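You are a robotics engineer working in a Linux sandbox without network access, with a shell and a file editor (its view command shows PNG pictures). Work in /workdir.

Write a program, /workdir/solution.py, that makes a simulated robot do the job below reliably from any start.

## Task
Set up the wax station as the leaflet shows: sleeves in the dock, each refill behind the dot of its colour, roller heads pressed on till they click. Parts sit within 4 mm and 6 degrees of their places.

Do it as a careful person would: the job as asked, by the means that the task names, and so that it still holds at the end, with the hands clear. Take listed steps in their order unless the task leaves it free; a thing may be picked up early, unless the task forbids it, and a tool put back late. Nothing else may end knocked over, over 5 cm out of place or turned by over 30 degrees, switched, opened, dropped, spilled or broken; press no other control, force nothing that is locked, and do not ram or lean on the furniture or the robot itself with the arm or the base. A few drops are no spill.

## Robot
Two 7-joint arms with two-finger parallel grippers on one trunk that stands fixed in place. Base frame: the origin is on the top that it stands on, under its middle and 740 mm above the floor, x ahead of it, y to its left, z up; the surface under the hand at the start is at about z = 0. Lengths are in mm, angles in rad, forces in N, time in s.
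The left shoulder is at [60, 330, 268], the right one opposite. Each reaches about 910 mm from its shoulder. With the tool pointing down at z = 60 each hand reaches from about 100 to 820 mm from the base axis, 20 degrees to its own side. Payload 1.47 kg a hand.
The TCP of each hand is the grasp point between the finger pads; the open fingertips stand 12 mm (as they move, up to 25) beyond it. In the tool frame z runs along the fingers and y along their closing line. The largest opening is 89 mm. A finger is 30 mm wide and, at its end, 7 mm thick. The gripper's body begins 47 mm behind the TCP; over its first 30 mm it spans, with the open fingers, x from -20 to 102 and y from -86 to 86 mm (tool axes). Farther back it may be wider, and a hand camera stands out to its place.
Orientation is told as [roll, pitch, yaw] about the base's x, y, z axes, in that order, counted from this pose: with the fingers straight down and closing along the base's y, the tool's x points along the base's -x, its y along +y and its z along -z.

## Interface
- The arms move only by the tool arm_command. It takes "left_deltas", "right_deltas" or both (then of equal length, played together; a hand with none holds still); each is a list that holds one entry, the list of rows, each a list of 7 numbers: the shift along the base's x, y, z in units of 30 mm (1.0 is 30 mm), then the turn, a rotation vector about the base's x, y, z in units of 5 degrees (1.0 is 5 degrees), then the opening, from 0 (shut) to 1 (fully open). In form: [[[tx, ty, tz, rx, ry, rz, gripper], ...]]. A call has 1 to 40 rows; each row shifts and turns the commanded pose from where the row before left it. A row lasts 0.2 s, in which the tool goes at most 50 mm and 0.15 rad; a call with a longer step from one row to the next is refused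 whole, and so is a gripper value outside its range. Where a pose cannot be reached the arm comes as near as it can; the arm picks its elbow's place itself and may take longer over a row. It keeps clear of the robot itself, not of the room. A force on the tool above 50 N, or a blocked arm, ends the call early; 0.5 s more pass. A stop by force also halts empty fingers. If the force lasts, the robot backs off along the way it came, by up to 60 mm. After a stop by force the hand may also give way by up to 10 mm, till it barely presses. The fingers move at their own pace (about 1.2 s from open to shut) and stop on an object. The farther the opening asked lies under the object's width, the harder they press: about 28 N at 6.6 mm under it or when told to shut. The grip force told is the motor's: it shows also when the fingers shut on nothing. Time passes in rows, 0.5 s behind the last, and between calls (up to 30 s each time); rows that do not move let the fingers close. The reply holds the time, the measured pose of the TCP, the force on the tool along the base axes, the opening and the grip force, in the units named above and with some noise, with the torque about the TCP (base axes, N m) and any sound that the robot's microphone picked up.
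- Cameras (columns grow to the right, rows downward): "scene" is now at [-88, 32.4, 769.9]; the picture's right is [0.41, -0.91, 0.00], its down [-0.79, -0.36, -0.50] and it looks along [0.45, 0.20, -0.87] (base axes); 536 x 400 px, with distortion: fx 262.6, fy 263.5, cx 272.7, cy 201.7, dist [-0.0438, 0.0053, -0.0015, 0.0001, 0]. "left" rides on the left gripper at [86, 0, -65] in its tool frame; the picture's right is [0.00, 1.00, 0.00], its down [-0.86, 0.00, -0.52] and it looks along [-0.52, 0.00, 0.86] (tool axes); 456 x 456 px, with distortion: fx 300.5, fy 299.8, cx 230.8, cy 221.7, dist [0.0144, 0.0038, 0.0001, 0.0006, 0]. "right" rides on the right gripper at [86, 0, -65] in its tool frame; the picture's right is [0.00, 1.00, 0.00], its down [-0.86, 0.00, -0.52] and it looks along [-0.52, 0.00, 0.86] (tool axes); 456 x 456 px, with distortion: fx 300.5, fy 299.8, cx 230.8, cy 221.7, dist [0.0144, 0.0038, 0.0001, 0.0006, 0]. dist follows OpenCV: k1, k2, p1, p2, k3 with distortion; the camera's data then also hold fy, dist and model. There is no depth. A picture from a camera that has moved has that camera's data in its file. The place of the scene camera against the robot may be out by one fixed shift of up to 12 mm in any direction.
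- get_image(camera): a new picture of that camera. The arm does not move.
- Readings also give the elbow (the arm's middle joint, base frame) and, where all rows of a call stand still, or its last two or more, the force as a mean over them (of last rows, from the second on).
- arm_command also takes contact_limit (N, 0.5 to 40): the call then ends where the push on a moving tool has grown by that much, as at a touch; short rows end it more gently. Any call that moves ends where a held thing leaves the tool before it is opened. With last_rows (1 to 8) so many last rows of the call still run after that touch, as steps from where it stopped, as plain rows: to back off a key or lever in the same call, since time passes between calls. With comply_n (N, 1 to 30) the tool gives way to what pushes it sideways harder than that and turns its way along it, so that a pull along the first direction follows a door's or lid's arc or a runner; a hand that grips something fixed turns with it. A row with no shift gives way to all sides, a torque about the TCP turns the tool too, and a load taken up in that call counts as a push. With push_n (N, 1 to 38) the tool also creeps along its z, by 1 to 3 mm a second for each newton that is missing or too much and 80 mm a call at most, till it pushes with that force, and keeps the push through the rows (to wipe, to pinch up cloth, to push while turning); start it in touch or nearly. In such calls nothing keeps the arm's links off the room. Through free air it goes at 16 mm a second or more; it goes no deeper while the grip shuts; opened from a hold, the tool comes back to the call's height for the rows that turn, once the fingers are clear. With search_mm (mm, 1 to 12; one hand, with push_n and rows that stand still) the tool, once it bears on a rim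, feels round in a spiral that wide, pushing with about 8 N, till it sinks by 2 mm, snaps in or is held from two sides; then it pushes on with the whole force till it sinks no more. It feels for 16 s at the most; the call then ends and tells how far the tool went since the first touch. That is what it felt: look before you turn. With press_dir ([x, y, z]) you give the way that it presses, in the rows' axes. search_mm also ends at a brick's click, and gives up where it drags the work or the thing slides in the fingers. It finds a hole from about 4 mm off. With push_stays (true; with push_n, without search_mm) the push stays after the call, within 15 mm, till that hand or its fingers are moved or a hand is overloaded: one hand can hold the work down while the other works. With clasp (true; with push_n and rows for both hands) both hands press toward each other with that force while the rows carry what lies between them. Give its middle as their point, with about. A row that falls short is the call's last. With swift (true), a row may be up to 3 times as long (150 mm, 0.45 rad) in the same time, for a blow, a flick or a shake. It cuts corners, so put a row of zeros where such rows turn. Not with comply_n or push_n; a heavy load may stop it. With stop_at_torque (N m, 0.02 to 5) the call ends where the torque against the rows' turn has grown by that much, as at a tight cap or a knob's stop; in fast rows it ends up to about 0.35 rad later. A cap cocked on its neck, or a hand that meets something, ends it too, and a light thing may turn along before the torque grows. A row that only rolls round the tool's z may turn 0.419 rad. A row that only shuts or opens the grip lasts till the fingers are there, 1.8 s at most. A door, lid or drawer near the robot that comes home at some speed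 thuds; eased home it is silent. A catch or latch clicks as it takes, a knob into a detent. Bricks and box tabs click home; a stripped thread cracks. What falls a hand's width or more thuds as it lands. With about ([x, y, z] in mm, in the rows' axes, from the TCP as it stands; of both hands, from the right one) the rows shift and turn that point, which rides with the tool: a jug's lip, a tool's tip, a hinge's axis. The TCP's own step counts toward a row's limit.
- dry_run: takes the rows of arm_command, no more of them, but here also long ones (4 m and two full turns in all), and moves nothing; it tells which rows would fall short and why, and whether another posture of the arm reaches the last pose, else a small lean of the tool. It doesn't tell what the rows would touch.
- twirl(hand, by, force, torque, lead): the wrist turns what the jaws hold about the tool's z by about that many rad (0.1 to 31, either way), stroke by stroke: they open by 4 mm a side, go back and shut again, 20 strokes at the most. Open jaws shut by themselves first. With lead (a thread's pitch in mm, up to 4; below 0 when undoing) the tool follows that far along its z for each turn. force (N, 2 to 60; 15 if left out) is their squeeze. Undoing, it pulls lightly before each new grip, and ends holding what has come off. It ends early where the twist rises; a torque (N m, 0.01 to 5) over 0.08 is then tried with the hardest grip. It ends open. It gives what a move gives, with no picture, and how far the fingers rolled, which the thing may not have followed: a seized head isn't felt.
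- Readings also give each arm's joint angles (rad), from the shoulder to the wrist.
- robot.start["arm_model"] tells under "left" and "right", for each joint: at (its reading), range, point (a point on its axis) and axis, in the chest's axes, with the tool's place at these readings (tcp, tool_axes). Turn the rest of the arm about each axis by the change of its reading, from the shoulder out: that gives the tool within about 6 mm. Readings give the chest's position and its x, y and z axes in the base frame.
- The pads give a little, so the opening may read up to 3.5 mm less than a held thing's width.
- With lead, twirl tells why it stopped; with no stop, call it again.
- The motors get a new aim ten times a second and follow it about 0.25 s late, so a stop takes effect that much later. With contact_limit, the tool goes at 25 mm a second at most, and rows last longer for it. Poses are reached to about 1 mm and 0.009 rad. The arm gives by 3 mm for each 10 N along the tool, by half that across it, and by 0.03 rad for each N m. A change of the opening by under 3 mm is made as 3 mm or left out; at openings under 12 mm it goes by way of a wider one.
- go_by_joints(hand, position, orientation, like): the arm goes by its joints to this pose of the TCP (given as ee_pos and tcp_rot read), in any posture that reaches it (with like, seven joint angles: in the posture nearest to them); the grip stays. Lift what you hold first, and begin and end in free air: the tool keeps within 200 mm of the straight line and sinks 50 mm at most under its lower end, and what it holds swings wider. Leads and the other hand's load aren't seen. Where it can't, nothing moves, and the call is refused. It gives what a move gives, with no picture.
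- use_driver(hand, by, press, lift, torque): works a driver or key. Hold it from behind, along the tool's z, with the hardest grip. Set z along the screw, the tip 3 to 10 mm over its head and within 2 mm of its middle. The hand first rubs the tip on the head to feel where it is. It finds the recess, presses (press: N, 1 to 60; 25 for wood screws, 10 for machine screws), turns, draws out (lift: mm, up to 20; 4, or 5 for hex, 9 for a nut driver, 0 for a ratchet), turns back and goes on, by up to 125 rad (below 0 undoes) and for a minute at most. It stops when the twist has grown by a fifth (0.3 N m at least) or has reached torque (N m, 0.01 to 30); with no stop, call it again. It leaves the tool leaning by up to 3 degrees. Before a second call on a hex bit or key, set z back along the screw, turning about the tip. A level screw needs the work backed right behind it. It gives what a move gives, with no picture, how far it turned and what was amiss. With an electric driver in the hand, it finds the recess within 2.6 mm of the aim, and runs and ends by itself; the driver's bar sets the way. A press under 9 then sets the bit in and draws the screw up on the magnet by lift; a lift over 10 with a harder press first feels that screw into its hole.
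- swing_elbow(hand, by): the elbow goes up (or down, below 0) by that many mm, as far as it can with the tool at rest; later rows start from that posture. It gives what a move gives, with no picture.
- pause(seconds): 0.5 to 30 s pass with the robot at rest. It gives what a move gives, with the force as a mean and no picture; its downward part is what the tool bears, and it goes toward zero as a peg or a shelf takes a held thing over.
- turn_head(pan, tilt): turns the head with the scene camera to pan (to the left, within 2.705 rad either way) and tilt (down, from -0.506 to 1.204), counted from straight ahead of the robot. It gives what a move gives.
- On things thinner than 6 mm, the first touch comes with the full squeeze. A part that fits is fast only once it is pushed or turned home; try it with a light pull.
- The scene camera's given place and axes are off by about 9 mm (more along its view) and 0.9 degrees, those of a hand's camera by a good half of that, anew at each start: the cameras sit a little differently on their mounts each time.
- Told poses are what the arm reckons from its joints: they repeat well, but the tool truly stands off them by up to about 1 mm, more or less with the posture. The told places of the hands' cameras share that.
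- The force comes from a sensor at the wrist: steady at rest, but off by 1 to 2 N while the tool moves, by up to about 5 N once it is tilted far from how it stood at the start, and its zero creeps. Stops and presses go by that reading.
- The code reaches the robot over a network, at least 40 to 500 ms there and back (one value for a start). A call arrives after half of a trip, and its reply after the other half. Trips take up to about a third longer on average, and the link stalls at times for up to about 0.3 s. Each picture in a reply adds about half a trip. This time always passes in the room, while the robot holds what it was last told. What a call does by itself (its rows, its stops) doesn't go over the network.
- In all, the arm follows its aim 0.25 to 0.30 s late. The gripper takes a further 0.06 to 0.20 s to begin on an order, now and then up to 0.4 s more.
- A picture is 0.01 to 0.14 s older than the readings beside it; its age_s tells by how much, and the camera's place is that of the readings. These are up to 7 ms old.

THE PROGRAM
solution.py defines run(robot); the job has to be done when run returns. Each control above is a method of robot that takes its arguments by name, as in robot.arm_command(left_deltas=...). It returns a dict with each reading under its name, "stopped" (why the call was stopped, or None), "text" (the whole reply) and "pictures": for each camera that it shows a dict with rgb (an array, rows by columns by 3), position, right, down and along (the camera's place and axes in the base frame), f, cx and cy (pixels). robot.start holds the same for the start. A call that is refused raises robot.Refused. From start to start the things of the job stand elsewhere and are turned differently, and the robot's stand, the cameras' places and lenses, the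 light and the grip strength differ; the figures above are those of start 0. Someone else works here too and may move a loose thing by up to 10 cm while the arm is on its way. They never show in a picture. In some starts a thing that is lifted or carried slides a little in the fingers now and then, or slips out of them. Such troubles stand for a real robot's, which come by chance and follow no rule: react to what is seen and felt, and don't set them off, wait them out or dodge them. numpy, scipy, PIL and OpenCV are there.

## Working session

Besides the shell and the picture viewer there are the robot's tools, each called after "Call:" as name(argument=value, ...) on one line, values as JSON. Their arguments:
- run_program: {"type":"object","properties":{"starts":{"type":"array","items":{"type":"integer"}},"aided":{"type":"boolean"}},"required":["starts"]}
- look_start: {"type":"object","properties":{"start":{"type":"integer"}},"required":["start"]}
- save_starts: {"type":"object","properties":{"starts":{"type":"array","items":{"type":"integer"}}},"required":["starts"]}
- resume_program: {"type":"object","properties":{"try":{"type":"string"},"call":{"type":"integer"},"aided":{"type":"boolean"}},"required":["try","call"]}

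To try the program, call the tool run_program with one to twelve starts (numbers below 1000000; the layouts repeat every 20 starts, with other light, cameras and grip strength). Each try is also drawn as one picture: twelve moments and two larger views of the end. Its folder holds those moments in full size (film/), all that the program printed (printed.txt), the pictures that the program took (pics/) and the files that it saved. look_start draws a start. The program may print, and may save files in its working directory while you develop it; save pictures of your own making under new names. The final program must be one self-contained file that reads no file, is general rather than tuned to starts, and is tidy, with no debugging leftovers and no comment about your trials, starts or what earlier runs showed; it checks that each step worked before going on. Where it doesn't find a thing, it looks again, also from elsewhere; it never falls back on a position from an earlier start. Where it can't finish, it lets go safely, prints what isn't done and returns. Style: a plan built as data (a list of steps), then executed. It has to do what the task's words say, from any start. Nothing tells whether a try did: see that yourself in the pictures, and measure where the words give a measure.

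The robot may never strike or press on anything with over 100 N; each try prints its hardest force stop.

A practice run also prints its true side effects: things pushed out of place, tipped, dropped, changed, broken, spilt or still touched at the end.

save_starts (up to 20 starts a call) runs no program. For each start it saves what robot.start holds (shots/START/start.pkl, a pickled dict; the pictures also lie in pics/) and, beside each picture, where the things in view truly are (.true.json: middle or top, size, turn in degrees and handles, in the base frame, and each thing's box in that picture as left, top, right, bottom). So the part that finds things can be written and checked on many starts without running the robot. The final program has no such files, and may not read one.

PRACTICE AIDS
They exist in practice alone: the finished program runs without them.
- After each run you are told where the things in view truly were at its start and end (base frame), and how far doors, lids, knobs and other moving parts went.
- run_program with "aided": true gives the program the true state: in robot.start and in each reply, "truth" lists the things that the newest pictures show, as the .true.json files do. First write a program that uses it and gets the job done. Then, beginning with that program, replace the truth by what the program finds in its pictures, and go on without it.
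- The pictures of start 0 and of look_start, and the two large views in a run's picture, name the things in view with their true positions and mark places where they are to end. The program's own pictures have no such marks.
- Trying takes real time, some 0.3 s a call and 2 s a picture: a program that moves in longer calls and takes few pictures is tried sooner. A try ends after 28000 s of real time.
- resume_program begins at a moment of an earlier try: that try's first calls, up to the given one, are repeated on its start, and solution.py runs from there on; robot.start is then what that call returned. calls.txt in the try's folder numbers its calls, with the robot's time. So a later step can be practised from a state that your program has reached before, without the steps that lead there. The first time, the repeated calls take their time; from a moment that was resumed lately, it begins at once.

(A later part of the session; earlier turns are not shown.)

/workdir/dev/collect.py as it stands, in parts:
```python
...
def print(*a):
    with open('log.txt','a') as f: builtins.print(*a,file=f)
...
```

```bash
cd /workdir && cat src/g_grasp.py src/h_work.py
```

```text
# ---------------------------------------------------------------- choosing grasps

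# Places at which a part may be set down, if they are free.
SPARE_SPOTS = list(itertools.product(range(130, 401, 30), range(-250, 251, 50), [0]))


@dataclass
class Grasp:
    hold: np.ndarray           # the part's pose in the tool's frame
    width: float               # of the part between the fingers
    cost: float = 0.0
    opening: float = 0.0       # of the fingers on their way in and out
    rest: np.ndarray = None    # how the part is turned when it is set down on the table

    def tool(self, pose):
        return pose @ inverse(self.hold)

    def clears(self, pose, floor):
        """Whether the hand comes from above, and stays over a floor, with the part at this pose."""
        tool = self.tool(pose)
        return (tool[2, 2] < -0.45 and abs(tool[2, 1]) < 0.5
                and apply(tool, hand_points(self.width))[:, 2].min() > floor + 2)


def top_grasps(part):
    """The grasps with which a part can be put into its seat."""
    length, width, height = part.shape.size
    for quarter, (rank, depth), aside in itertools.product(
            range(4), enumerate(HANDLING[part.kind].depths), (0, 6, -6, 12, -12)):
        across = length if quarter % 2 else width
        tool = tool_pose(UP * (height - depth + fingertip(across)), quarter * 90 * DEG)
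        yield Grasp(inverse(tool @ frame((aside, 0, 0))), across, rank + 6 * (quarter % 2) + abs(aside))


def slanted_grasps(kind):
    """Grasps round a part's middle, the hand at any angle to its upright axis."""
    length, width, height = SHAPES[kind].size
    middle = UP * height * (0.35 if kind == "head" else 0.66)
    for quarter, slant, past in itertools.product(range(4), range(-180, 180, 5), (12, 8, 4, 0, -4)):
        across = length if quarter % 2 else width
        hold = inverse(backed_off(tool_pose(middle, quarter * 90 * DEG, slant * DEG), fingertip(across) - past))
        if apply(hold, SHAPES[kind].corners)[:, 2].min() > fingertip(across) - 54 + across / 5:
            yield Grasp(hold, across, 3 * (quarter % 2) - past / 2)


@functools.cache
def turning_grasps(kind, upright):
    """The grasps from which the hand, by pitching, can set a part down upright, or else lying."""
    shape, handling, grasps = SHAPES[kind], HANDLING[kind], []
    ups = [UP] if upright else [turn[2, :3] * [s, s, 1] for turn in handling.fallen[:2] for s in (1, -1)]
    tools = {pitch: tool_pose((0, 0, 0), 0, pitch * DEG) for pitch in range(-55, 56, 5)}
    for grasp in slanted_grasps(kind):
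        ways = []
        for pitch, tool in tools.items():
            miss = np.arccos((ups @ (tool @ grasp.hold)[2, :3]).max().clip(-1, 1)) / DEG
            if miss < (handling.steady if upright else 3):
                ways.append(replace(grasp, cost=grasp.cost + miss / 5 + max(pitch, -2 * pitch) / 20,
                                    rest=shape.resting(tool @ grasp.hold)))
        grasps += sorted((way for way in ways if way.clears(way.rest, 0)), key=lambda way: way.cost)[:1]
    return grasps


def count_alike(tool, others, within):
    return sum(norm(tool[:3, 3] - other[:3, 3]) < within and tool[:3, 0] @ other[:3, 0] > 0.95 for other in others)


class Planner:
    """Chooses grasps, and places to set parts down, for which the hand has room."""

    def __init__(self, scene):
        self.scene, self.arm = scene, scene.arm

    def room(self, part, pose, grasp):
        """The fingers' best clearance on their way in, and the opening that gives it."""
        tool, floor = grasp.tool(pose), apply(pose, part.shape.corners)[:, 2].min()
        best = -np.inf, 0
        if (self.arm.at_ease(tool) and grasp.clears(pose, max(floor, 0))
                and all(t.distance(apply(tool, [WRIST])) > 90 for t in self.scene.others(part))):
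            for play in (8, 6, 4, 2.5):
                opening = round(grasp.width + 2 * play)
                if play > best[0]:
                    points = np.vstack([apply(backed_off(tool, way), hand_points(opening)) for way in (0, 45)])
                    free = min(t.distance(points, above=floor + 4) for t in self.scene.others(part))
                    best = max(best, (min(play, free), opening))
        return best

    def usable(self, part, pose, grasps):
        """Those of the grasps that have room with the part at this pose, the best first."""
        def cost(grasp):
            tool = grasp.tool(pose)
            awkward = 8 * (1 + tool[2, 2]) + abs(self.arm.mirror * self.arm.wrist_turn(tool) + 0.5)
            return grasp.cost + awkward + 5 * count_alike(tool, self.scene.in_vain, 25)

        found = []
        for grasp in sorted((grasp for grasp in grasps if grasp.clears(pose, 0)), key=cost):
            while found and found[0].cost <= cost(grasp):
                yield found.pop(0)
            room, opening = self.room(part, pose, grasp)
            if room > 1:
                found.append(replace(grasp, cost=cost(grasp) + 20 * (1 / room - 1 / 8), opening=opening))
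                found.sort(key=lambda grasp: grasp.cost)
        yield from found

    def for_seat(self, part, seat):
        """The best grasp, the half turn (or none) in the seat, and the opening to let go with."""
        for grasp in self.usable(part, part.pose, top_grasps(part)):
            ends = [(end.cost, turn, end.opening) for turn in (0, np.pi)
                    for end in self.usable(part, seat @ frame(yaw=turn), [grasp])]
            if ends:
                return grasp, frame(yaw=min(ends)[1]), min(ends)[2]
        return None

    def reached(self, part, pose, grasps):
        """The usable grasps that are in the arm's reach, the best first, leaving out near likes."""
        tried = []
        for grasp in self.usable(part, pose, grasps):
            if all(np.trace(grasp.hold[:3, :3].T @ other[:3, :3]) < 1 + 2 * np.cos(8 * DEG) for other in tried):
                tried.append(grasp.hold)
                if self.arm.reaches(grasp.tool(pose)):
                    yield grasp

    def free_places(self, part, grasp):
        """Poses on free table in which the hand has room to set down a part that is so held."""
        def cost(pose):
            tool = grasp.tool(pose)
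            x, y, _ = apply(pose, UP * part.shape.size[2] / 2)
            return (np.hypot(x - 210, y) / 100 + max(190 - x, 0) / 40 + abs(self.arm.wrist_turn(tool))
                    + 2 * count_alike(tool, self.scene.used, 60))

        others = self.scene.others(part)
        poses = [frame(spot, yaw * DEG) @ grasp.rest for spot in SPARE_SPOTS
                 if all(t.distance([spot]) > 35 for t in others) for yaw in range(0, 360, 20)]
        for pose in sorted(poses, key=cost):
            body = apply(pose, part.shape.solids[0].samples())
            if all(t.distance(body) > 25 for t in others) and self.room(part, pose, grasp)[0] >= 8:
                yield pose

    def places_for(self, part, grasp):
        """The free places in reach from which the part can be taken on, to its seat or to stand it up."""
        upright = grasp.rest[2, 2] > 0.5
        for pose in itertools.islice(self.free_places(part, grasp), 80):
            above = tool_pose(apply(pose, UP * part.shape.size[2]), self.arm.mirror * 90 * DEG)
            if (self.arm.reaches(above) if upright
                    else any(self.reached(part, pose, turning_grasps(part.kind, True)))):
                if self.arm.reaches(grasp.tool(pose)):
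                    yield pose

    def to_stand_up(self, part):
        """A grasp with which to stand a part on free table, or else to lay it where that can be done."""
        for upright in (True, False):
            for grasp in itertools.islice(self.reached(part, part.pose, turning_grasps(part.kind, upright)), 4):
                if next(self.places_for(part, grasp), None) is not None:
                    return grasp
        return None


# ---------------------------------------------------------------- the work

TRIES = 8
RIM_OFFSETS = sorted(itertools.product((0, 1.8, -1.8, 3.6, -3.6), (0, 1.9, -1.9)), key=norm)[:11]
HARDEST_PRESS = 41


@dataclass
class Step:
    """Put a part of this kind into, or onto, what stands in this bay."""
    kind: str
    bay: int
    after: "Step" = None    # the step that brings the thing that takes the part
    part: Thing = None      # the part, once it is seen to sit there

    def __str__(self):
        return f"{self.kind} in bay {self.bay + 1}"


class Worker:
    def __init__(self, robot):
        self.left, self.right = Arm(robot, "left"), Arm(robot, "right")
        self.scene = Scene(self.left)
        self.troubles = (Setback, robot.Refused)
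        self.surveyed = False

    @property
    def arm(self):
        return self.scene.arm

    @property
    def planner(self):
        return Planner(self.scene)

    def do(self, step):
        """Does one step; tells what stood in the way if it can't be done."""
        if step.after and not step.after.part:
            return f"there is no {step.after}"
        for _ in range(TRIES):
            try:
                if not self.surveyed:
                    self.clear_hands()
                    self.scene.survey()
                    self.surveyed = True
                return self.attempt(step)
            except self.troubles as trouble:
                reason, self.surveyed = str(trouble), False
                note("SETBACK", step, reason)  # DEV
        return reason

    def attempt(self, step):
        note("STEP", step)  # DEV
        scene = self.scene
        if not scene.parts:
            raise Setback("the dock was not found")
        parts = [p for p in scene.parts if p.kind == step.kind and not p.seated
                 and (p.kind != "refill" or p.tint == scene.dots[step.bay])]
        lost = [part for part in parts if part.pose is None]
        if lost and self.confirm(lost[0], step, clicked=False):
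            return
        part = self.easiest([part for part in parts if part.pose is not None], step)
        half_turn, opening = self.fetch(part, step)
        clicked = self.insert(step, half_turn)
        self.release(opening)
        if not self.confirm(part, step, clicked):
            raise Setback(f"the {part.kind} does not sit in its place")

    def seat(self, step):
        """The pose of the step's part once it is home."""
        lift = UP * HANDLING[step.kind].seat
        if step.after:
            return step.after.part.pose @ frame(lift)
        return self.scene.dock.pose @ frame(lift + [BAY_X[step.bay], BAY_Y, 0])

    def easiest(self, parts, step):
        """The part to take: one that is in the seat's way, or else the one with the best grasp."""
        def cost(part):
            if norm((part.middle - self.seat(step)[:3, 3])[:2]) < 60:
                return -np.inf
            way = self.planner.for_seat(part, self.seat(step))
            return way[0].cost if way else np.inf

        if not parts:
            raise Setback(f"the {step.kind} was not found")
        return min(parts, key=cost)

    def fetch(self, part, step):
        """Takes a part by its top, after standing it up on free table if that is needed."""
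        for _ in range(6):
            views = self.scene.inspect(part)
            way = self.planner.for_seat(part, self.seat(step))
            if way and self.arm.reaches(way[0].tool(part.pose)):
                self.take(part, way[0], views)
                return way[1:]
            if not self.stand_up(part, views) and not self.hand_over(part):
                raise Setback(f"neither hand can get at the {part.kind}")
        raise Setback(f"the {part.kind} does not stay upright")

    def stand_up(self, part, views):
        """Moves a part to free table, upright if it can; tells whether there was a way to."""
        grasp = self.planner.to_stand_up(part)
        if grasp:
            note("  STANDUP", self.arm.side, part.kind, part.pose, grasp.width, tool_angles(grasp.tool(part.pose)) / DEG)  # DEV
            self.take(part, grasp, views)
            self.set_down(grasp.rest)
            self.arm.unwind()
        return bool(grasp)

    def hand_over(self, part):
        """Lets the right arm bring a part that the left one can't get at; tells whether it could."""
        self.left.park()
        self.scene.arm = self.right
        if not self.right.camera.calibrated:
            self.scene.calibrate([])
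        done = self.stand_up(part, self.scene.inspect(part))
        self.clear_hands()
        return done

    def take(self, part, grasp, views):
        """Looks once more from just before the part, grips it, checks the hold and lifts it."""
        arm, scene = self.arm, self.scene
        arm.opening = grasp.opening
        scene.in_vain.append(grasp.tool(part.pose))
        scene.travel(backed_off(grasp.tool(part.pose), 48))
        last_look = scene.picture()
        note("  hover", part.kind, *scene.measure(part, [last_look], (2, 2, 2, 0, 0, 2)))  # DEV
        if scene.measure(part, [last_look], (2, 2, 2, 0, 0, 2))[1] < STILL_THERE:
            raise Setback(f"the {part.kind} is no longer where it was")
        tilt = 0 if part.level else 3
        part.pose = scene.measure(part, views + [last_look], (3, 3, 3, tilt, tilt, 3))[0]
        tool = grasp.tool(part.pose)
        note("  grasp", part.kind, part.pose, grasp.width, grasp.opening, grasp.cost, grasp.hold[:3, 3])  # DEV
        arm.move_exactly(backed_off(tool, 38))
        if arm.feel(tool, 6) > 3:
            raise Setback(f"the fingers met something at the {part.kind}")
        arm.grip(0)
        arm.hold = shifted(grasp.hold, (inverse(arm.tool) @ tool)[:3, 3] * [1, 0, 1])
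        seen, score = fit([scene.picture()], part.shape, arm.tool @ arm.hold, (4, 0.5, 0.5, 0, 0, 0.5),
                          axes=arm.tool[:3, :3])
        off = (inverse(arm.tool) @ seen - arm.hold)[0, 3]
        note("  gripped", part.kind, arm.gap, off, score)  # DEV
        if abs(arm.gap - grasp.width) > 3.5 or abs(off) > 4 or score < 0.25:
            arm.grip(grasp.opening)
            raise Setback(f"the fingers did not get the {part.kind} right")
        scene.in_vain.pop()
        arm.held, arm.width = part, arm.gap
        arm.move(at_least(shifted(arm.tool, UP * 30), CRUISE), pace=15)

    def insert(self, step, half_turn):
        """Measures the seat and lowers the held part in, trying beside it if it meets the rim.
        A head is pressed on; tells whether that clicked."""
        arm, scene, entry = self.arm, self.scene, HANDLING[step.kind].entry
        base = step.after.part if step.after else scene.dock

        def over_seat(height, aside=(0, 0)):
            tool = self.seat(step) @ half_turn @ inverse(arm.hold) @ frame((*aside, 0))
            return shifted(tool, UP * height)

        def way_left():
            return arm.at[2] - over_seat(0)[2, 3]

        for offset in RIM_OFFSETS:
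            beside = over_seat(0, (-55, 0))
            view = scene.look(raised_to(beside, scene.safe_height(beside)))
            pose, score = scene.measure(base, [view], (4, 4, 0, 0, 0, 2), reach=5)
            note("  base", base.kind, pose, score, (pose - base.pose)[:2, 3])  # DEV
            if score < FOUND:
                scene.survey()
                continue
            base.pose = pose
            scene.travel(over_seat(entry + 22))
            scene.measure_slide()
            arm.move_exactly(over_seat(entry + 9, offset))
            arm.feel(over_seat(-8, offset), 10, pace=2 if step.kind == "head" else 5)
            note("  INSERT", step, offset, "left", way_left(), arm.read("wrist_force"))  # DEV
            if step.kind != "head" and way_left() > 0.7 * entry:
                arm.play([arm.row()] * 2, push_n=10, search_mm=5)
                arm.feel(shifted(arm.tool, -UP * (way_left() + 8)), 10)
                note("  SEARCHED", way_left(), arm.read("wrist_force"))  # DEV
            if step.kind == "head" and way_left() < entry - 0.5:
                if self.press():
                    return True
                scene.measure_slide()
            if way_left() < 0.7 * entry:
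                return False
            arm.move(over_seat(entry + 22, offset), pace=10)
        raise Setback(f"the {step.kind} does not go in")

    def press(self):
        """Pushes straight down, harder and harder, and eases off; tells whether it clicked."""
        arm, line = self.arm, self.arm.at
        for _ in range(25):
            if arm.clicked or arm.push > HARDEST_PRESS or arm.at[2] < line[2] - 11:
                break
            if not arm.play([arm.row(at_height(line - arm.at, -2))]):
                break
        clicked = arm.clicked
        note("  PRESS", clicked, arm.at - line, arm.read("wrist_force"))  # DEV
        for _ in range(8):
            if arm.push > 5:
                arm.play([arm.row(at_height(line - arm.at, min(0.4 * arm.push, 7)))])
        return clicked

    def release(self, opening):
        """Opens the fingers and draws them out along their length."""
        self.arm.held = None
        self.arm.grip(opening)
        self.arm.move(backed_off(self.arm.tool, 50), pace=15)

    def confirm(self, part, step, clicked):
        """Looks whether the part sits in its seat. A head that has not clicked is pressed again,
        with the fingertips on its roller."""
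        arm, scene, seat = self.arm, self.scene, self.seat(step)
        part.pose = scene.find_at(part, seat)
        if part.pose is not None and part.kind == "head" and not clicked:
            note("  FINGERTIPS")  # DEV
            arm.grip(0)
            touch = tool_pose(part.top + UP * fingertip(0), scene.dock.heading + np.pi)
            scene.travel(backed_off(touch, 20))
            arm.move_exactly(backed_off(touch, 10))
            arm.feel(backed_off(touch, -8), 6, pace=2)
            self.press()
            part.pose = scene.find_at(part, seat)
        if part.pose is None or abs(part.pose[2, 3] - seat[2, 3]) > 2.8:
            return False
        part.pose, part.seated, step.part = raised_to(part.pose, seat[2, 3]), True, part
        return True

    def set_down(self, rest):
        """Lowers the held part onto free table, so turned (or else where it is), and lets go."""
        arm = self.arm
        grasp = Grasp(arm.hold, round(arm.width), rest=rest)
        for place in itertools.islice(self.planner.places_for(arm.held, grasp), 3):
            self.scene.used.append(grasp.tool(place))
            if self.scene.arrives(shifted(grasp.tool(place), UP * 25)):
                break
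        for limit in (4, 8):
            if (way := arm.held.corners[:, 2].min()) > 4:
                arm.feel(shifted(arm.tool, -UP * (way + 5)), limit, pace=2)
        note("  SETDOWN", arm.held.pose, tool_angles(arm.tool) / DEG, arm.read("elbow"))  # DEV
        self.release(arm.width + 16)

    def clear_hands(self):
        """Sets down what is still held, and takes both hands away from the things."""
        arm = self.arm
        if arm.held:
            self.set_down(arm.held.shape.resting(arm.held.pose))
        elif arm.at[2] < CRUISE - 5:
            self.release(max(arm.opening, arm.gap + 4))
        arm.unwind()
        self.right.park()
        self.scene.arm = self.left
        self.left.travel(self.left.eased(raised_to(self.left.tool, 330)), CRUISE)

    def withdraw(self):
        try:
            self.clear_hands()
            self.left.park()
        except self.troubles as trouble:
            print(f"Not done: taking the hands away, because {trouble}.")


def make_plan():
    """The leaflet's order: all sleeves, then all refills, then all heads."""
    sleeves = [Step("sleeve", bay) for bay in range(len(BAY_X))]
    refills = [Step("refill", step.bay, after=step) for step in sleeves]
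    heads = [Step("head", step.bay, after=step) for step in refills]
    return sleeves + refills + heads


def run(robot):
    robot = Spy(robot)  # DEV
    worker = Worker(robot)
    robot.worker = worker  # DEV
    for step in make_plan():
        reason = worker.do(step)
        if reason:
            print(f"Not done: {step}, because {reason}.")
    worker.withdraw()
```

```bash
cd /workdir && cat dev/build.py && python3 dev/build.py dev && python3 -c "import solution; print('ok')" && cat dev/spy.py && cat dev/sum.py
```

```text
import sys,glob,re
s=''.join(open(f).read() for f in sorted(glob.glob('src/[a-z]_*.py')))
if sys.argv[1]=='final': s=''.join(l for l in s.splitlines(True) if not l.rstrip().endswith('# DEV'))
else:
    s+=open('dev/spy.py').read()
    for f in sys.argv[2:]: s+='\n'+open(f).read()
compile(s,'solution.py','exec'); open('solution.py','w').write(s); print(len(s.splitlines()),'lines')
1454 lines
ok


import json, time as _time
class Spy:
    me = None
    def __init__(s, r):
        s.r = r; s.start = r.start; s.Refused = r.Refused; s.meta = []; s.truth = []; s.n = 0; Spy.me = s; s.worker = None
    def __getattr__(s, k):
        f = getattr(s.r, k)
        def g(**a):
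            s.n += 1; s.last = next((v[0] for q, v in a.items() if 'deltas' in q), []), {q: v for q, v in a.items() if 'deltas' not in q} if k == 'arm_command' else k
            return f(**a)
        return g
    def get_image(s, camera):
        s.n += 1
        r = s.r.get_image(camera=camera); T = r.get('truth') or []; s.truth = T['things'] if isinstance(T, dict) else T
        import sys
        f = sys._getframe(1); names = []
        while f and len(names) < 5: names.append(f.f_code.co_name); f = f.f_back
        tag = [n for n in names if n not in ('picture', 'look', '<listcomp>', '<lambda>')][0]
        a = s.worker.arm
        s.meta.append(dict(tag=tag, n=s.n, cam=camera, truth=s.truth, pos=a.at, rot=a.read('tcp_rot'), gap=a.gap, t=a.reply['time'], mount=a.camera.mount.copy(), held=a.held and a.held.kind, hold=a.hold))
        json.dump(s.meta, open('meta.json', 'w'), default=lambda a: np.asarray(a).tolist())
        return r
def _fmt(a, kind=None):
    if isinstance(a, np.ndarray) and a.shape == (4, 4):
        t = "<%.1f %.1f %.1f y%.1f t%.0f>" % (*a[:3, 3], heading(a[:, 0]) / DEG, np.arccos(np.clip(a[2, 2], -1, 1)) / DEG)
        key = dict(sleeve='heater sleeve', refill='wax refill', head='roller head', dock='dock').get(kind)
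        T = [u for u in (Spy.me.truth if Spy.me else []) if key and u['name'].endswith(key)]
        if T:
            c = apply(a, UP * SHAPES[kind].size[2] / 2); u = min(T, key=lambda u: norm(c - u['centre']))
            t += "(err %.1f %.1f %.1f y%.1f)" % (*(c - u['centre']), wrap(heading(a[:, 0]) / DEG - u['yaw'], 180))
        return t
    if isinstance(a, np.ndarray): return '[' + ' '.join('%.2f' % v for v in a.ravel()) + ']'
    if isinstance(a, float): return '%.2f' % a
    return str(a)
def note(*a):
    kind = next((x for x in a if isinstance(x, str) and x in SHAPES), None)
    line = ' '.join(_fmt(x, kind) for x in a)
    if not Spy.me: return print(line)
    with open('log.txt', 'a') as f: print('#%d' % Spy.me.n, line, file=f)
def inhand(arm):
    return _fmt(arm.held.pose, arm.held.kind)
def trace(arm):
    rows, options = Spy.me.last
    ex = [l[:170] for l in arm.reply['text'].split('\n') if l and not l.startswith(('left', 'right', 'chest', 'head pan', 'time', 'stops so far', 'hardest press')) and "row's line" not in l]
    if ex: note('    !', ex, arm.at, arm.gap)
    with open('trace.txt', 'a') as f: print('#%d' % Spy.me.n, arm.reply['time'], arm.side, len(rows), options, *[_fmt(x) for x in (arm.at, arm.read('tcp_rot') / DEG, arm.read('wrist_force'), arm.gap, arm.read('elbow'), arm.read('joint angles'))], file=f)
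import sys,glob,re,numpy as np
np.set_printoptions(suppress=True,precision=2,linewidth=200)
S={}
def add(k,v): S.setdefault(k,[]).append(v)
F=r'(-?[\d.]+)'
for f in sorted(sum((glob.glob(f'runs/{a}_*/log.txt') for a in sys.argv[1:]),[])):
    ev=[]
    for l in open(f):
        w=l.split(); e=re.search(r'err (\S+) (\S+) (\S+) y(\S+)\)',l); e=[float(x) for x in e.groups()] if e else []
        if w[1] in('near','hover','found'): add(w[1]+' '+w[2],[float(w[-1])])
        if w[1]=='large': add('large '+w[2],[max(eval(l[l.rindex('['):]))])
        if w[1]=='calib': add('calib',[float(w[2]),float(w[3])])
        if w[1]=='gripped': add('gripped '+w[2],[float(x) for x in w[3:]])
        if w[1]=='grasp' and e: add('grasp '+w[2],e)
        if w[1]=='base': add('base '+w[2],[float(w[-3])]+e[:2])
        if w[1]=='slide': add('slide '+w[6],[float(w[4][:-1]),float(w[5])]+e[2:3])
        if w[1]=='INSERT': add('left '+w[2],[float(w[w.index('left')+1])])
        if w[1]=='PRESS': add('press',[float(w[-1][:-1]),float(w[5][:-1])])
        if w[1]=='CHECK': add('check '+w[2],[float(w[-3][:-1]),float(w[-2]),float(w[-1])])
        if w[1] in('SETBACK','STANDUP','SEARCHED','FINGERTIPS','LAY','SETDOWN','UNWIND') or w[1]=='!' and "['heard: snap']" not in l or 'PRESS False' in l or w[1]=='INSERT' and float(w[w.index('left')+1])>7: ev.append(re.sub(r'\(err.*?\)','',' '.join(w)).replace('; the commanded pose is now the measured one','')[:190])
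    if any('LAY' in x for x in ev):
        k=max(i for i,x in enumerate(ev) if 'LAY' in x); ev=[x for i,x in enumerate(ev) if i>k or not re.search('STANDUP|SETDOWN|begin',x)]
    ev=[re.sub(r'(\d)\.\d+',r'\1',x) for x in ev if 'left the tool' not in x]
    print(f.split('/')[1],*ev[:30],sep='\n    ' if ev else '')
for k,v in sorted(S.items()):
    n=min(map(len,v)); v=np.array([x[:n] for x in v]); print(k,len(v),' | '.join(' '.join('%.2f'%x for x in c) for c in np.percentile(v,[0,5,50,100],axis=0).T))
```

Call:
run_program(starts=[100,101,102,103,104,105,106,107,108,109,110,111], aided=true)

```text
start 100: the program ran to its end; ended at 506 s after 309 calls; force stops 0; side effects: none; picture: runs/027_start100/film.png
truly, at the start (base frame, mm): wax heater dock middle [366.0, 193.0, 23.0], turned -73.0 degrees; heater sleeve middle [307.0, 586.0, 56.0], turned -101.0 degrees; honey wax refill middle [360.0, -90.0, 66.0], turned -90.0 degrees; heater sleeve middle [304.0, 477.0, 56.0], turned -95.0 degrees; aloe wax refill middle [360.0, -162.0, 66.0], turned -90.0 degrees; heater sleeve middle [320.0, 382.0, 56.0], turned -90.0 degrees; berry wax refill middle [360.0, -18.0, 66.0], turned -90.0 degrees; roller head middle [280.0, -10.0, 21.0], turned -90.0 degrees; roller head middle [280.0, -90.0, 21.0], turned -90.0 degrees; roller head middle [280.0, -170.0, 21.0], turned -90.0 degrees; wax refill board middle [320.0, -90.0, 15.0], turned -90.0 degrees; wax station leaflet middle [572.0, 220.0, 133.0], turned -93.0 degrees
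truly, at the end (base frame, mm): wax heater dock middle [366.0, 193.0, 23.0], turned -73.0 degrees; heater sleeve middle [374.0, 195.0, 68.0], turned 107.0 degrees; honey wax refill middle [352.0, 270.0, 88.0], turned -73.0 degrees; heater sleeve middle [397.0, 122.0, 68.0], turned -73.0 degrees; aloe wax refill middle [374.0, 194.0, 88.0], turned -73.0 degrees; heater sleeve middle [351.0, 270.0, 68.0], turned -73.0 degrees; berry wax refill middle [396.0, 123.0, 88.0], turned -72.0 degrees; roller head middle [352.0, 270.0, 153.0], turned -73.0 degrees; roller head middle [374.0, 195.0, 153.0], turned -72.0 degrees; roller head middle [396.0, 123.0, 153.0], turned -72.0 degrees; heater sleeve board middle [320.0, 470.0, 3.0], turned -90.0 degrees

start 101: the program ran to its end; ended at 641 s after 306 calls; force stops 0; side effects: none; picture: runs/027_start101/film.png
truly, at the start (base frame, mm): wax heater dock middle [383.0, 78.0, 23.0], turned -101.0 degrees; heater sleeve middle [320.0, 458.0, 56.0], turned -90.0 degrees; honey wax refill middle [364.0, -201.0, 66.0], turned -90.0 degrees; heater sleeve middle [325.0, 361.0, 56.0], turned -147.0 degrees; aloe wax refill middle [365.0, -273.0, 66.0], turned -90.0 degrees; heater sleeve middle [320.0, 282.0, 56.0], turned -90.0 degrees; berry wax refill middle [364.0, -129.0, 66.0], turned -90.0 degrees; roller head middle [284.0, -122.0, 21.0], turned -90.0 degrees; roller head middle [274.0, -197.0, 21.0], turned -172.0 degrees; roller head middle [291.0, -259.0, 21.0], turned -116.0 degrees; wax station leaflet middle [588.0, 74.0, 133.0], turned -91.0 degrees; wax refill board middle [324.0, -202.0, 15.0], turned -90.0 degrees
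truly, at the end (base frame, mm): wax heater dock middle [383.0, 78.0, 23.0], turned -101.0 degrees; heater sleeve middle [377.0, -1.0, 68.0], turned -101.0 degrees; honey wax refill middle [406.0, 152.0, 88.0], turned -101.0 degrees; heater sleeve middle [392.0, 77.0, 68.0], turned 79.0 degrees; aloe wax refill middle [392.0, 78.0, 88.0], turned -101.0 degrees; heater sleeve middle [406.0, 152.0, 68.0], turned -101.0 degrees; berry wax refill middle [376.0, -1.0, 88.0], turned -101.0 degrees; roller head middle [376.0, -1.0, 153.0], turned 79.0 degrees; roller head middle [392.0, 78.0, 153.0], turned -101.0 degrees; roller head middle [406.0, 152.0, 153.0], turned -101.0 degrees; heater sleeve board middle [320.0, 370.0, 3.0], turned -90.0 degrees

start 102: the program ran to its end; ended at 668 s after 378 calls; force stops 0; side effects: none; picture: runs/027_start102/film.png
truly, at the start (base frame, mm): wax heater dock middle [349.0, 135.0, 23.0], turned -91.0 degrees; heater sleeve middle [308.0, 540.0, 56.0], turned 38.0 degrees; honey wax refill middle [360.0, -140.0, 66.0], turned -90.0 degrees; heater sleeve middle [320.0, 420.0, 56.0], turned -90.0 degrees; aloe wax refill middle [360.0, -212.0, 66.0], turned -90.0 degrees; heater sleeve middle [320.0, 332.0, 56.0], turned -90.0 degrees; berry wax refill middle [360.0, -68.0, 66.0], turned -90.0 degrees; roller head middle [280.0, -60.0, 21.0], turned -90.0 degrees; roller head middle [280.0, -140.0, 21.0], turned -90.0 degrees; roller head middle [298.0, -235.0, 21.0], turned 76.0 degrees; wax refill board middle [320.0, -140.0, 15.0], turned -90.0 degrees; wax station leaflet middle [582.0, 129.0, 133.0], turned -92.0 degrees
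truly, at the end (base frame, mm): wax heater dock middle [349.0, 135.0, 23.0], turned -91.0 degrees; heater sleeve middle [360.0, 212.0, 68.0], turned -91.0 degrees; honey wax refill middle [359.0, 212.0, 88.0], turned -91.0 degrees; heater sleeve middle [356.0, 57.0, 68.0], turned -91.0 degrees; aloe wax refill middle [357.0, 136.0, 88.0], turned -91.0 degrees; heater sleeve middle [357.0, 135.0, 68.0], turned -91.0 degrees; berry wax refill middle [356.0, 58.0, 88.0], turned -91.0 degrees; roller head middle [359.0, 212.0, 153.0], turned -92.0 degrees; roller head middle [357.0, 136.0, 153.0], turned -92.0 degrees; roller head middle [355.0, 58.0, 153.0], turned -91.0 degrees; heater sleeve board middle [320.0, 420.0, 3.0], turned -90.0 degrees

start 103: the program ran to its end; ended at 489 s after 283 calls; force stops 0; side effects: none; picture: runs/027_start103/film.png
truly, at the start (base frame, mm): wax heater dock middle [335.0, 175.0, 23.0], turned -79.0 degrees; heater sleeve middle [306.0, 563.0, 56.0], turned 151.0 degrees; honey wax refill middle [369.0, -100.0, 66.0], turned -85.0 degrees; heater sleeve middle [320.0, 470.0, 56.0], turned -90.0 degrees; aloe wax refill middle [375.0, -172.0, 66.0], turned -85.0 degrees; heater sleeve middle [317.0, 369.0, 56.0], turned 11.0 degrees; berry wax refill middle [363.0, -29.0, 66.0], turned -85.0 degrees; roller head middle [282.0, -28.0, 21.0], turned -85.0 degrees; roller head middle [289.0, -107.0, 21.0], turned -85.0 degrees; roller head middle [296.0, -187.0, 21.0], turned -85.0 degrees; wax station leaflet middle [558.0, 188.0, 133.0], turned -91.0 degrees; wax refill board middle [329.0, -104.0, 15.0], turned -85.0 degrees; heater sleeve board middle [320.0, 470.0, 3.0], turned -90.0 degrees
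truly, at the end (base frame, mm): wax heater dock middle [336.0, 175.0, 23.0], turned -79.0 degrees; heater sleeve middle [344.0, 176.0, 68.0], turned 101.0 degrees; honey wax refill middle [329.0, 254.0, 88.0], turned -79.0 degrees; heater sleeve middle [359.0, 100.0, 68.0], turned -79.0 degrees; aloe wax refill middle [344.0, 176.0, 88.0], turned -79.0 degrees; heater sleeve middle [329.0, 254.0, 68.0], turned -79.0 degrees; berry wax refill middle [359.0, 99.0, 88.0], turned -79.0 degrees; roller head middle [329.0, 254.0, 154.0], turned -80.0 degrees; roller head middle [344.0, 176.0, 153.0], turned -79.0 degrees; roller head middle [359.0, 99.0, 153.0], turned -79.0 degrees; heater sleeve board middle [320.0, 470.0, 3.0], turned -90.0 degrees

start 104: the program ran to its end; ended at 571 s after 290 calls; force stops 0; side effects: none; picture: runs/027_start104/film.png
truly, at the start (base frame, mm): wax heater dock middle [383.0, 184.0, 23.0], turned -95.0 degrees; heater sleeve middle [295.0, 554.0, 56.0], turned -76.0 degrees; honey wax refill middle [360.0, -90.0, 66.0], turned -90.0 degrees; heater sleeve middle [326.0, 484.0, 56.0], turned 12.0 degrees; aloe wax refill middle [360.0, -162.0, 66.0], turned -90.0 degrees; heater sleeve middle [337.0, 383.0, 56.0], turned -76.0 degrees; berry wax refill middle [360.0, -18.0, 66.0], turned -90.0 degrees; roller head middle [280.0, -10.0, 21.0], turned -90.0 degrees; roller head middle [280.0, -90.0, 21.0], turned -90.0 degrees; roller head middle [280.0, -170.0, 21.0], turned -90.0 degrees; wax refill board middle [320.0, -90.0, 15.0], turned -90.0 degrees; wax station leaflet middle [567.0, 144.0, 133.0], turned -89.0 degrees; heater sleeve board middle [316.0, 469.0, 3.0], turned -76.0 degrees
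truly, at the end (base frame, mm): wax heater dock middle [383.0, 184.0, 23.0], turned -95.0 degrees; heater sleeve middle [384.0, 106.0, 68.0], turned -95.0 degrees; honey wax refill middle [396.0, 261.0, 88.0], turned -94.0 degrees; heater sleeve middle [391.0, 183.0, 68.0], turned -94.0 degrees; aloe wax refill middle [391.0, 183.0, 88.0], turned -94.0 degrees; heater sleeve middle [397.0, 261.0, 68.0], turned -94.0 degrees; berry wax refill middle [384.0, 106.0, 88.0], turned -95.0 degrees; roller head middle [396.0, 261.0, 153.0], turned -93.0 degrees; roller head middle [391.0, 183.0, 153.0], turned -94.0 degrees; roller head middle [384.0, 106.0, 153.0], turned -95.0 degrees; heater sleeve board middle [316.0, 469.0, 3.0], turned -76.0 degrees

start 105: the program ran to its end; ended at 670 s after 336 calls; force stops 0; side effects: none; picture: runs/027_start105/film.png
truly, at the start (base frame, mm): wax heater dock middle [398.0, 134.0, 23.0], turned -92.0 degrees; heater sleeve middle [320.0, 508.0, 56.0], turned -90.0 degrees; honey wax refill middle [360.0, -140.0, 66.0], turned -90.0 degrees; heater sleeve middle [320.0, 420.0, 56.0], turned -90.0 degrees; aloe wax refill middle [360.0, -212.0, 66.0], turned -90.0 degrees; heater sleeve middle [320.0, 332.0, 56.0], turned -90.0 degrees; berry wax refill middle [360.0, -68.0, 66.0], turned -90.0 degrees; roller head middle [280.0, -60.0, 21.0], turned -90.0 degrees; roller head middle [280.0, -140.0, 21.0], turned -90.0 degrees; roller head middle [280.0, -220.0, 21.0], turned -90.0 degrees; wax station leaflet middle [573.0, 173.0, 133.0], turned -89.0 degrees; wax refill board middle [320.0, -140.0, 15.0], turned -90.0 degrees; heater sleeve board middle [320.0, 420.0, 3.0], turned -90.0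 degrees
truly, at the end (base frame, mm): wax heater dock middle [398.0, 134.0, 23.0], turned -92.0 degrees; heater sleeve middle [404.0, 56.0, 68.0], turned 88.0 degrees; honey wax refill middle [410.0, 213.0, 88.0], turned -92.0 degrees; heater sleeve middle [407.0, 134.0, 68.0], turned -92.0 degrees; aloe wax refill middle [407.0, 133.0, 88.0], turned -91.0 degrees; heater sleeve middle [410.0, 213.0, 68.0], turned -92.0 degrees; berry wax refill middle [404.0, 57.0, 88.0], turned -92.0 degrees; roller head middle [410.0, 213.0, 153.0], turned -92.0 degrees; roller head middle [407.0, 133.0, 153.0], turned -92.0 degrees; roller head middle [404.0, 57.0, 153.0], turned -92.0 degrees; heater sleeve board middle [320.0, 420.0, 3.0], turned -90.0 degrees

start 106: the program ran to its end; ended at 560 s after 295 calls; force stops 0; side effects: none; picture: runs/027_start106/film.png
truly, at the start (base frame, mm): wax heater dock middle [399.0, 136.0, 23.0], turned -94.0 degrees; heater sleeve middle [320.0, 508.0, 56.0], turned -90.0 degrees; honey wax refill middle [360.0, -140.0, 66.0], turned -90.0 degrees; heater sleeve middle [301.0, 410.0, 56.0], turned 75.0 degrees; aloe wax refill middle [360.0, -212.0, 66.0], turned -90.0 degrees; heater sleeve middle [320.0, 332.0, 56.0], turned -90.0 degrees; berry wax refill middle [360.0, -68.0, 66.0], turned -90.0 degrees; roller head middle [280.0, -60.0, 21.0], turned -90.0 degrees; roller head middle [269.0, -130.0, 21.0], turned 2.0 degrees; roller head middle [280.0, -220.0, 21.0], turned -90.0 degrees; wax station leaflet middle [567.0, 108.0, 133.0], turned -90.0 degrees; wax refill board middle [320.0, -140.0, 15.0], turned -90.0 degrees
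truly, at the end (base frame, mm): wax heater dock middle [399.0, 136.0, 23.0], turned -94.0 degrees; heater sleeve middle [407.0, 135.0, 68.0], turned 86.0 degrees; honey wax refill middle [412.0, 214.0, 88.0], turned -94.0 degrees; heater sleeve middle [402.0, 57.0, 68.0], turned -94.0 degrees; aloe wax refill middle [408.0, 136.0, 88.0], turned -94.0 degrees; heater sleeve middle [413.0, 213.0, 68.0], turned -94.0 degrees; berry wax refill middle [401.0, 57.0, 88.0], turned -94.0 degrees; roller head middle [412.0, 214.0, 153.0], turned -94.0 degrees; roller head middle [401.0, 57.0, 153.0], turned 86.0 degrees; roller head middle [408.0, 136.0, 153.0], turned -94.0 degrees; heater sleeve board middle [320.0, 420.0, 3.0], turned -90.0 degrees

start 107: the program ran to its end; ended at 603 s after 311 calls; force stops 0; side effects: none; picture: runs/027_start107/film.png
truly, at the start (base frame, mm): wax heater dock middle [346.0, 184.0, 23.0], turned -85.0 degrees; heater sleeve middle [305.0, 549.0, 56.0], turned 5.0 degrees; honey wax refill middle [360.0, -90.0, 66.0], turned -90.0 degrees; heater sleeve middle [320.0, 470.0, 56.0], turned -90.0 degrees; aloe wax refill middle [360.0, -162.0, 66.0], turned -90.0 degrees; heater sleeve middle [321.0, 362.0, 56.0], turned 105.0 degrees; berry wax refill middle [360.0, -18.0, 66.0], turned -90.0 degrees; roller head middle [280.0, -10.0, 21.0], turned -90.0 degrees; roller head middle [291.0, -86.0, 21.0], turned 85.0 degrees; roller head middle [280.0, -170.0, 21.0], turned -90.0 degrees; wax refill board middle [320.0, -90.0, 15.0], turned -90.0 degrees; wax station leaflet middle [530.0, 174.0, 133.0], turned -92.0 degrees
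truly, at the end (base frame, mm): wax heater dock middle [346.0, 184.0, 23.0], turned -85.0 degrees; heater sleeve middle [347.0, 262.0, 68.0], turned -85.0 degrees; honey wax refill middle [347.0, 263.0, 88.0], turned -85.0 degrees; heater sleeve middle [361.0, 107.0, 68.0], turned -85.0 degrees; aloe wax refill middle [354.0, 185.0, 88.0], turned -85.0 degrees; heater sleeve middle [355.0, 185.0, 68.0], turned 95.0 degrees; berry wax refill middle [360.0, 107.0, 88.0], turned -85.0 degrees; roller head middle [354.0, 185.0, 153.0], turned -85.0 degrees; roller head middle [348.0, 263.0, 153.0], turned 95.0 degrees; roller head middle [360.0, 107.0, 153.0], turned -85.0 degrees; heater sleeve board middle [320.0, 470.0, 3.0], turned -90.0 degrees

start 108: the program ran to its end; ended at 538 s after 287 calls; force stops 0; side effects: none; picture: runs/027_start108/film.png
truly, at the start (base frame, mm): wax heater dock middle [338.0, 187.0, 23.0], turned -89.0 degrees; heater sleeve middle [305.0, 568.0, 56.0], turned -89.0 degrees; honey wax refill middle [360.0, -90.0, 66.0], turned -90.0 degrees; heater sleeve middle [321.0, 489.0, 56.0], turned -95.0 degrees; aloe wax refill middle [360.0, -162.0, 66.0], turned -90.0 degrees; heater sleeve middle [306.0, 380.0, 56.0], turned -129.0 degrees; berry wax refill middle [360.0, -18.0, 66.0], turned -90.0 degrees; roller head middle [280.0, -10.0, 21.0], turned -90.0 degrees; roller head middle [280.0, -90.0, 21.0], turned -90.0 degrees; roller head middle [280.0, -170.0, 21.0], turned -90.0 degrees; wax station leaflet middle [551.0, 250.0, 133.0], turned -94.0 degrees; wax refill board middle [320.0, -90.0, 15.0], turned -90.0 degrees
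truly, at the end (base frame, mm): wax heater dock middle [338.0, 187.0, 23.0], turned -89.0 degrees; heater sleeve middle [347.0, 187.0, 68.0], turned 91.0 degrees; honey wax refill middle [344.0, 265.0, 88.0], turned -89.0 degrees; heater sleeve middle [347.0, 110.0, 68.0], turned 91.0 degrees; aloe wax refill middle [346.0, 188.0, 88.0], turned -89.0 degrees; heater sleeve middle [345.0, 265.0, 68.0], turned 91.0 degrees; berry wax refill middle [347.0, 110.0, 88.0], turned -88.0 degrees; roller head middle [344.0, 265.0, 153.0], turned -89.0 degrees; roller head middle [346.0, 188.0, 153.0], turned -89.0 degrees; roller head middle [347.0, 110.0, 153.0], turned -89.0 degrees; heater sleeve board middle [306.0, 480.0, 3.0], turned -89.0 degrees

start 109: the program ran to its end; ended at 584 s after 285 calls; force stops 0; side effects: none; picture: runs/027_start109/film.png
truly, at the start (base frame, mm): wax heater dock middle [331.0, 192.0, 23.0], turned -96.0 degrees; heater sleeve middle [316.0, 562.0, 56.0], turned -88.0 degrees; honey wax refill middle [360.0, -90.0, 66.0], turned -90.0 degrees; heater sleeve middle [302.0, 484.0, 56.0], turned 170.0 degrees; aloe wax refill middle [360.0, -162.0, 66.0], turned -90.0 degrees; heater sleeve middle [323.0, 386.0, 56.0], turned -88.0 degrees; berry wax refill middle [360.0, -18.0, 66.0], turned -90.0 degrees; roller head middle [280.0, -10.0, 21.0], turned -90.0 degrees; roller head middle [280.0, -90.0, 21.0], turned -90.0 degrees; roller head middle [280.0, -170.0, 21.0], turned -90.0 degrees; wax station leaflet middle [543.0, 267.0, 133.0], turned -97.0 degrees; wax refill board middle [320.0, -90.0, 15.0], turned -90.0 degrees; heater sleeve board middle [320.0, 474.0, 3.0], turned -88.0 degrees
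truly, at the end (base frame, mm): wax heater dock middle [331.0, 192.0, 23.0], turned -96.0 degrees; heater sleeve middle [330.0, 115.0, 68.0], turned -96.0 degrees; honey wax refill middle [349.0, 270.0, 88.0], turned -96.0 degrees; heater sleeve middle [348.0, 269.0, 68.0], turned 84.0 degrees; aloe wax refill middle [340.0, 193.0, 88.0], turned -96.0 degrees; heater sleeve middle [339.0, 192.0, 68.0], turned -96.0 degrees; berry wax refill middle [330.0, 115.0, 88.0], turned -96.0 degrees; roller head middle [349.0, 270.0, 153.0], turned -96.0 degrees; roller head middle [340.0, 193.0, 153.0], turned -96.0 degrees; roller head middle [330.0, 115.0, 153.0], turned -96.0 degrees; heater sleeve board middle [320.0, 474.0, 3.0], turned -88.0 degrees

start 110: the program ran to its end; ended at 499 s after 289 calls; force stops 0; side effects: none; picture: runs/027_start110/film.png
truly, at the start (base frame, mm): wax heater dock middle [381.0, 188.0, 23.0], turned -86.0 degrees; heater sleeve middle [313.0, 569.0, 56.0], turned -94.0 degrees; honey wax refill middle [360.0, -90.0, 66.0], turned -90.0 degrees; heater sleeve middle [327.0, 491.0, 56.0], turned -166.0 degrees; aloe wax refill middle [360.0, -162.0, 66.0], turned -90.0 degrees; heater sleeve middle [296.0, 406.0, 56.0], turned -130.0 degrees; berry wax refill middle [360.0, -18.0, 66.0], turned -90.0 degrees; roller head middle [280.0, -10.0, 21.0], turned -90.0 degrees; roller head middle [280.0, -90.0, 21.0], turned -90.0 degrees; roller head middle [295.0, -189.0, 21.0], turned -179.0 degrees; wax station leaflet middle [561.0, 188.0, 133.0], turned -91.0 degrees; wax refill board middle [320.0, -90.0, 15.0], turned -90.0 degrees
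truly, at the end (base frame, mm): wax heater dock middle [381.0, 188.0, 23.0], turned -86.0 degrees; heater sleeve middle [395.0, 111.0, 68.0], turned 95.0 degrees; honey wax refill middle [383.0, 268.0, 88.0], turned -86.0 degrees; heater sleeve middle [383.0, 267.0, 68.0], turned 94.0 degrees; aloe wax refill middle [389.0, 189.0, 88.0], turned -85.0 degrees; heater sleeve middle [389.0, 189.0, 68.0], turned 95.0 degrees; berry wax refill middle [394.0, 112.0, 88.0], turned -85.0 degrees; roller head middle [383.0, 268.0, 153.0], turned -86.0 degrees; roller head middle [389.0, 189.0, 153.0], turned -85.0 degrees; roller head middle [394.0, 112.0, 153.0], turned -85.0 degrees; heater sleeve board middle [307.0, 481.0, 3.0], turned -94.0 degrees

start 111: the program ran to its end; ended at 597 s after 322 calls; force stops 0; side effects: none; picture: runs/027_start111/film.png
truly, at the start (base frame, mm): wax heater dock middle [371.0, 192.0, 23.0], turned -109.0 degrees; heater sleeve middle [320.0, 558.0, 56.0], turned -90.0 degrees; honey wax refill middle [374.0, -93.0, 66.0], turned -85.0 degrees; heater sleeve middle [320.0, 470.0, 56.0], turned -90.0 degrees; aloe wax refill middle [381.0, -165.0, 66.0], turned -85.0 degrees; heater sleeve middle [300.0, 373.0, 56.0], turned -157.0 degrees; berry wax refill middle [368.0, -22.0, 66.0], turned -85.0 degrees; roller head middle [287.0, -21.0, 21.0], turned -85.0 degrees; roller head middle [295.0, -101.0, 21.0], turned -85.0 degrees; roller head middle [302.0, -180.0, 21.0], turned -85.0 degrees; wax station leaflet middle [580.0, 188.0, 133.0], turned -92.0 degrees; wax refill board middle [335.0, -97.0, 15.0], turned -85.0 degrees; heater sleeve board middle [320.0, 470.0, 3.0], turned -90.0 degrees
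truly, at the end (base frame, mm): wax heater dock middle [371.0, 192.0, 23.0], turned -109.0 degrees; heater sleeve middle [379.0, 189.0, 68.0], turned 71.0 degrees; honey wax refill middle [404.0, 263.0, 88.0], turned -109.0 degrees; heater sleeve middle [353.0, 116.0, 68.0], turned -109.0 degrees; aloe wax refill middle [380.0, 189.0, 88.0], turned -109.0 degrees; heater sleeve middle [405.0, 263.0, 68.0], turned 71.0 degrees; berry wax refill middle [352.0, 116.0, 88.0], turned -109.0 degrees; roller head middle [352.0, 116.0, 153.0], turned 71.0 degrees; roller head middle [404.0, 263.0, 153.0], turned -108.0 degrees; roller head middle [380.0, 189.0, 153.0], turned -109.0 degrees; heater sleeve board middle [320.0, 470.0, 3.0], turned -90.0 degrees
```

```bash
cd /workdir && python3 dev/sum.py 027
```

```text
027_start100
    #222 SETBACK head in bay 2 the head is no longer where it was
027_start101
    #190 SETBACK head in bay 1 the head is no longer where it was
027_start102
    #116 SETBACK refill in bay 1 it slipped out of the fingers
    #289 SETBACK head in bay 3 it slipped out of the fingers
    #314 STANDUP left head <287 -248 19 y136 t92> 51 [-133 -17 -0]
    #335 SETDOWN <196 -100 4 y-90 t25> [-0 49 0] [194 151 464]
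027_start103
027_start104
027_start105
    #92 SETBACK sleeve in bay 3 it slipped out of the fingers
    #282 SETBACK head in bay 3 the head is no longer where it was
027_start106
027_start107
    #91 SETBACK sleeve in bay 3 it slipped out of the fingers
027_start108
027_start109
027_start110
027_start111
    #190 SETBACK head in bay 1 the head is no longer where it was
base dock 36 0.64 0.65 0.77 0.85 | -1.00 -0.65 0.20 1.10 | -0.50 -0.33 0.30 0.90
base refill 36 0.60 0.66 0.74 0.87 | -1.00 -0.72 0.05 0.90 | -1.20 -0.75 -0.20 0.80
base sleeve 36 0.54 0.63 0.74 0.84 | -0.90 -0.83 -0.10 1.00 | -0.60 -0.43 0.10 0.70
calib 36 19.00 22.00 29.00 32.00 | 0.13 0.14 0.18 0.24
check head 36 -1.85 -1.72 -1.30 -0.29 | 0.52 0.53 0.59 0.68 | 0.94 0.96 1.00 1.00
check refill 36 -1.41 -1.18 -0.42 0.29 | 0.57 0.62 0.69 0.83 | 0.99 1.00 1.00 1.00
check sleeve 36 -1.01 -0.89 -0.47 0.15 | 0.69 0.72 0.79 0.85 | 0.98 0.98 1.00 1.00
found head 61 0.53 0.55 0.70 0.79
found refill 46 0.54 0.57 0.66 0.76
found sleeve 38 0.76 0.78 0.83 0.92
grasp head 38 -0.80 -0.61 -0.05 0.80 | -0.90 -0.71 -0.30 0.30 | -1.40 -1.30 -0.70 0.00 | -0.50 -0.20 0.00 0.70
grasp refill 37 -0.90 -0.60 0.10 0.80 | -0.70 -0.52 -0.10 0.40 | -1.30 -1.10 -0.30 0.60 | -0.40 -0.30 0.00 0.50
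grasp sleeve 38 -0.80 -0.50 0.20 0.80 | -0.60 -0.60 -0.05 0.20 | -1.10 -0.93 -0.50 -0.10 | -0.70 -0.50 0.00 0.40
gripped head 38 24.70 24.70 24.80 50.90 | -0.64 -0.34 0.23 1.17 | 0.55 0.63 0.71 0.80
gripped refill 37 22.60 22.60 22.80 23.30 | -0.67 -0.30 0.42 1.03 | 0.40 0.44 0.64 0.79
gripped sleeve 38 37.80 37.80 38.00 38.10 | -0.38 -0.07 0.34 1.01 | 0.41 0.48 0.72 0.86
hover head 42 0.05 0.12 0.79 0.85
hover refill 37 0.74 0.75 0.83 0.91
hover sleeve 38 0.76 0.77 0.85 0.90
large board 20 0.77 0.78 0.85 0.94
large dock 12 0.27 0.30 0.45 0.67
large leaflet 20 0.75 0.75 0.81 0.88
large rack 20 0.60 0.63 0.69 0.78
left head 36 3.42 3.55 5.28 6.65
left refill 36 -0.78 -0.65 0.01 0.71
left sleeve 36 -1.08 -0.83 -0.24 0.23
near head 42 0.46 0.53 0.68 0.75
near refill 37 0.54 0.60 0.70 0.78
near sleeve 38 0.77 0.82 0.89 0.95
press 36 11.40 12.18 17.40 26.30 | -7.10 -7.03 -6.15 -3.40
slide head 36 -4.32 -1.46 -0.21 0.97 | 0.56 0.58 0.66 0.74 | -1.70 -1.52 -0.55 0.40
slide refill 36 -6.41 -4.29 0.19 1.35 | 0.44 0.55 0.65 0.76 | -1.00 -0.62 -0.10 0.70
slide sleeve 36 -7.25 -6.34 0.22 1.19 | 0.48 0.58 0.67 0.76 | -1.10 -0.90 -0.35 0.50
```

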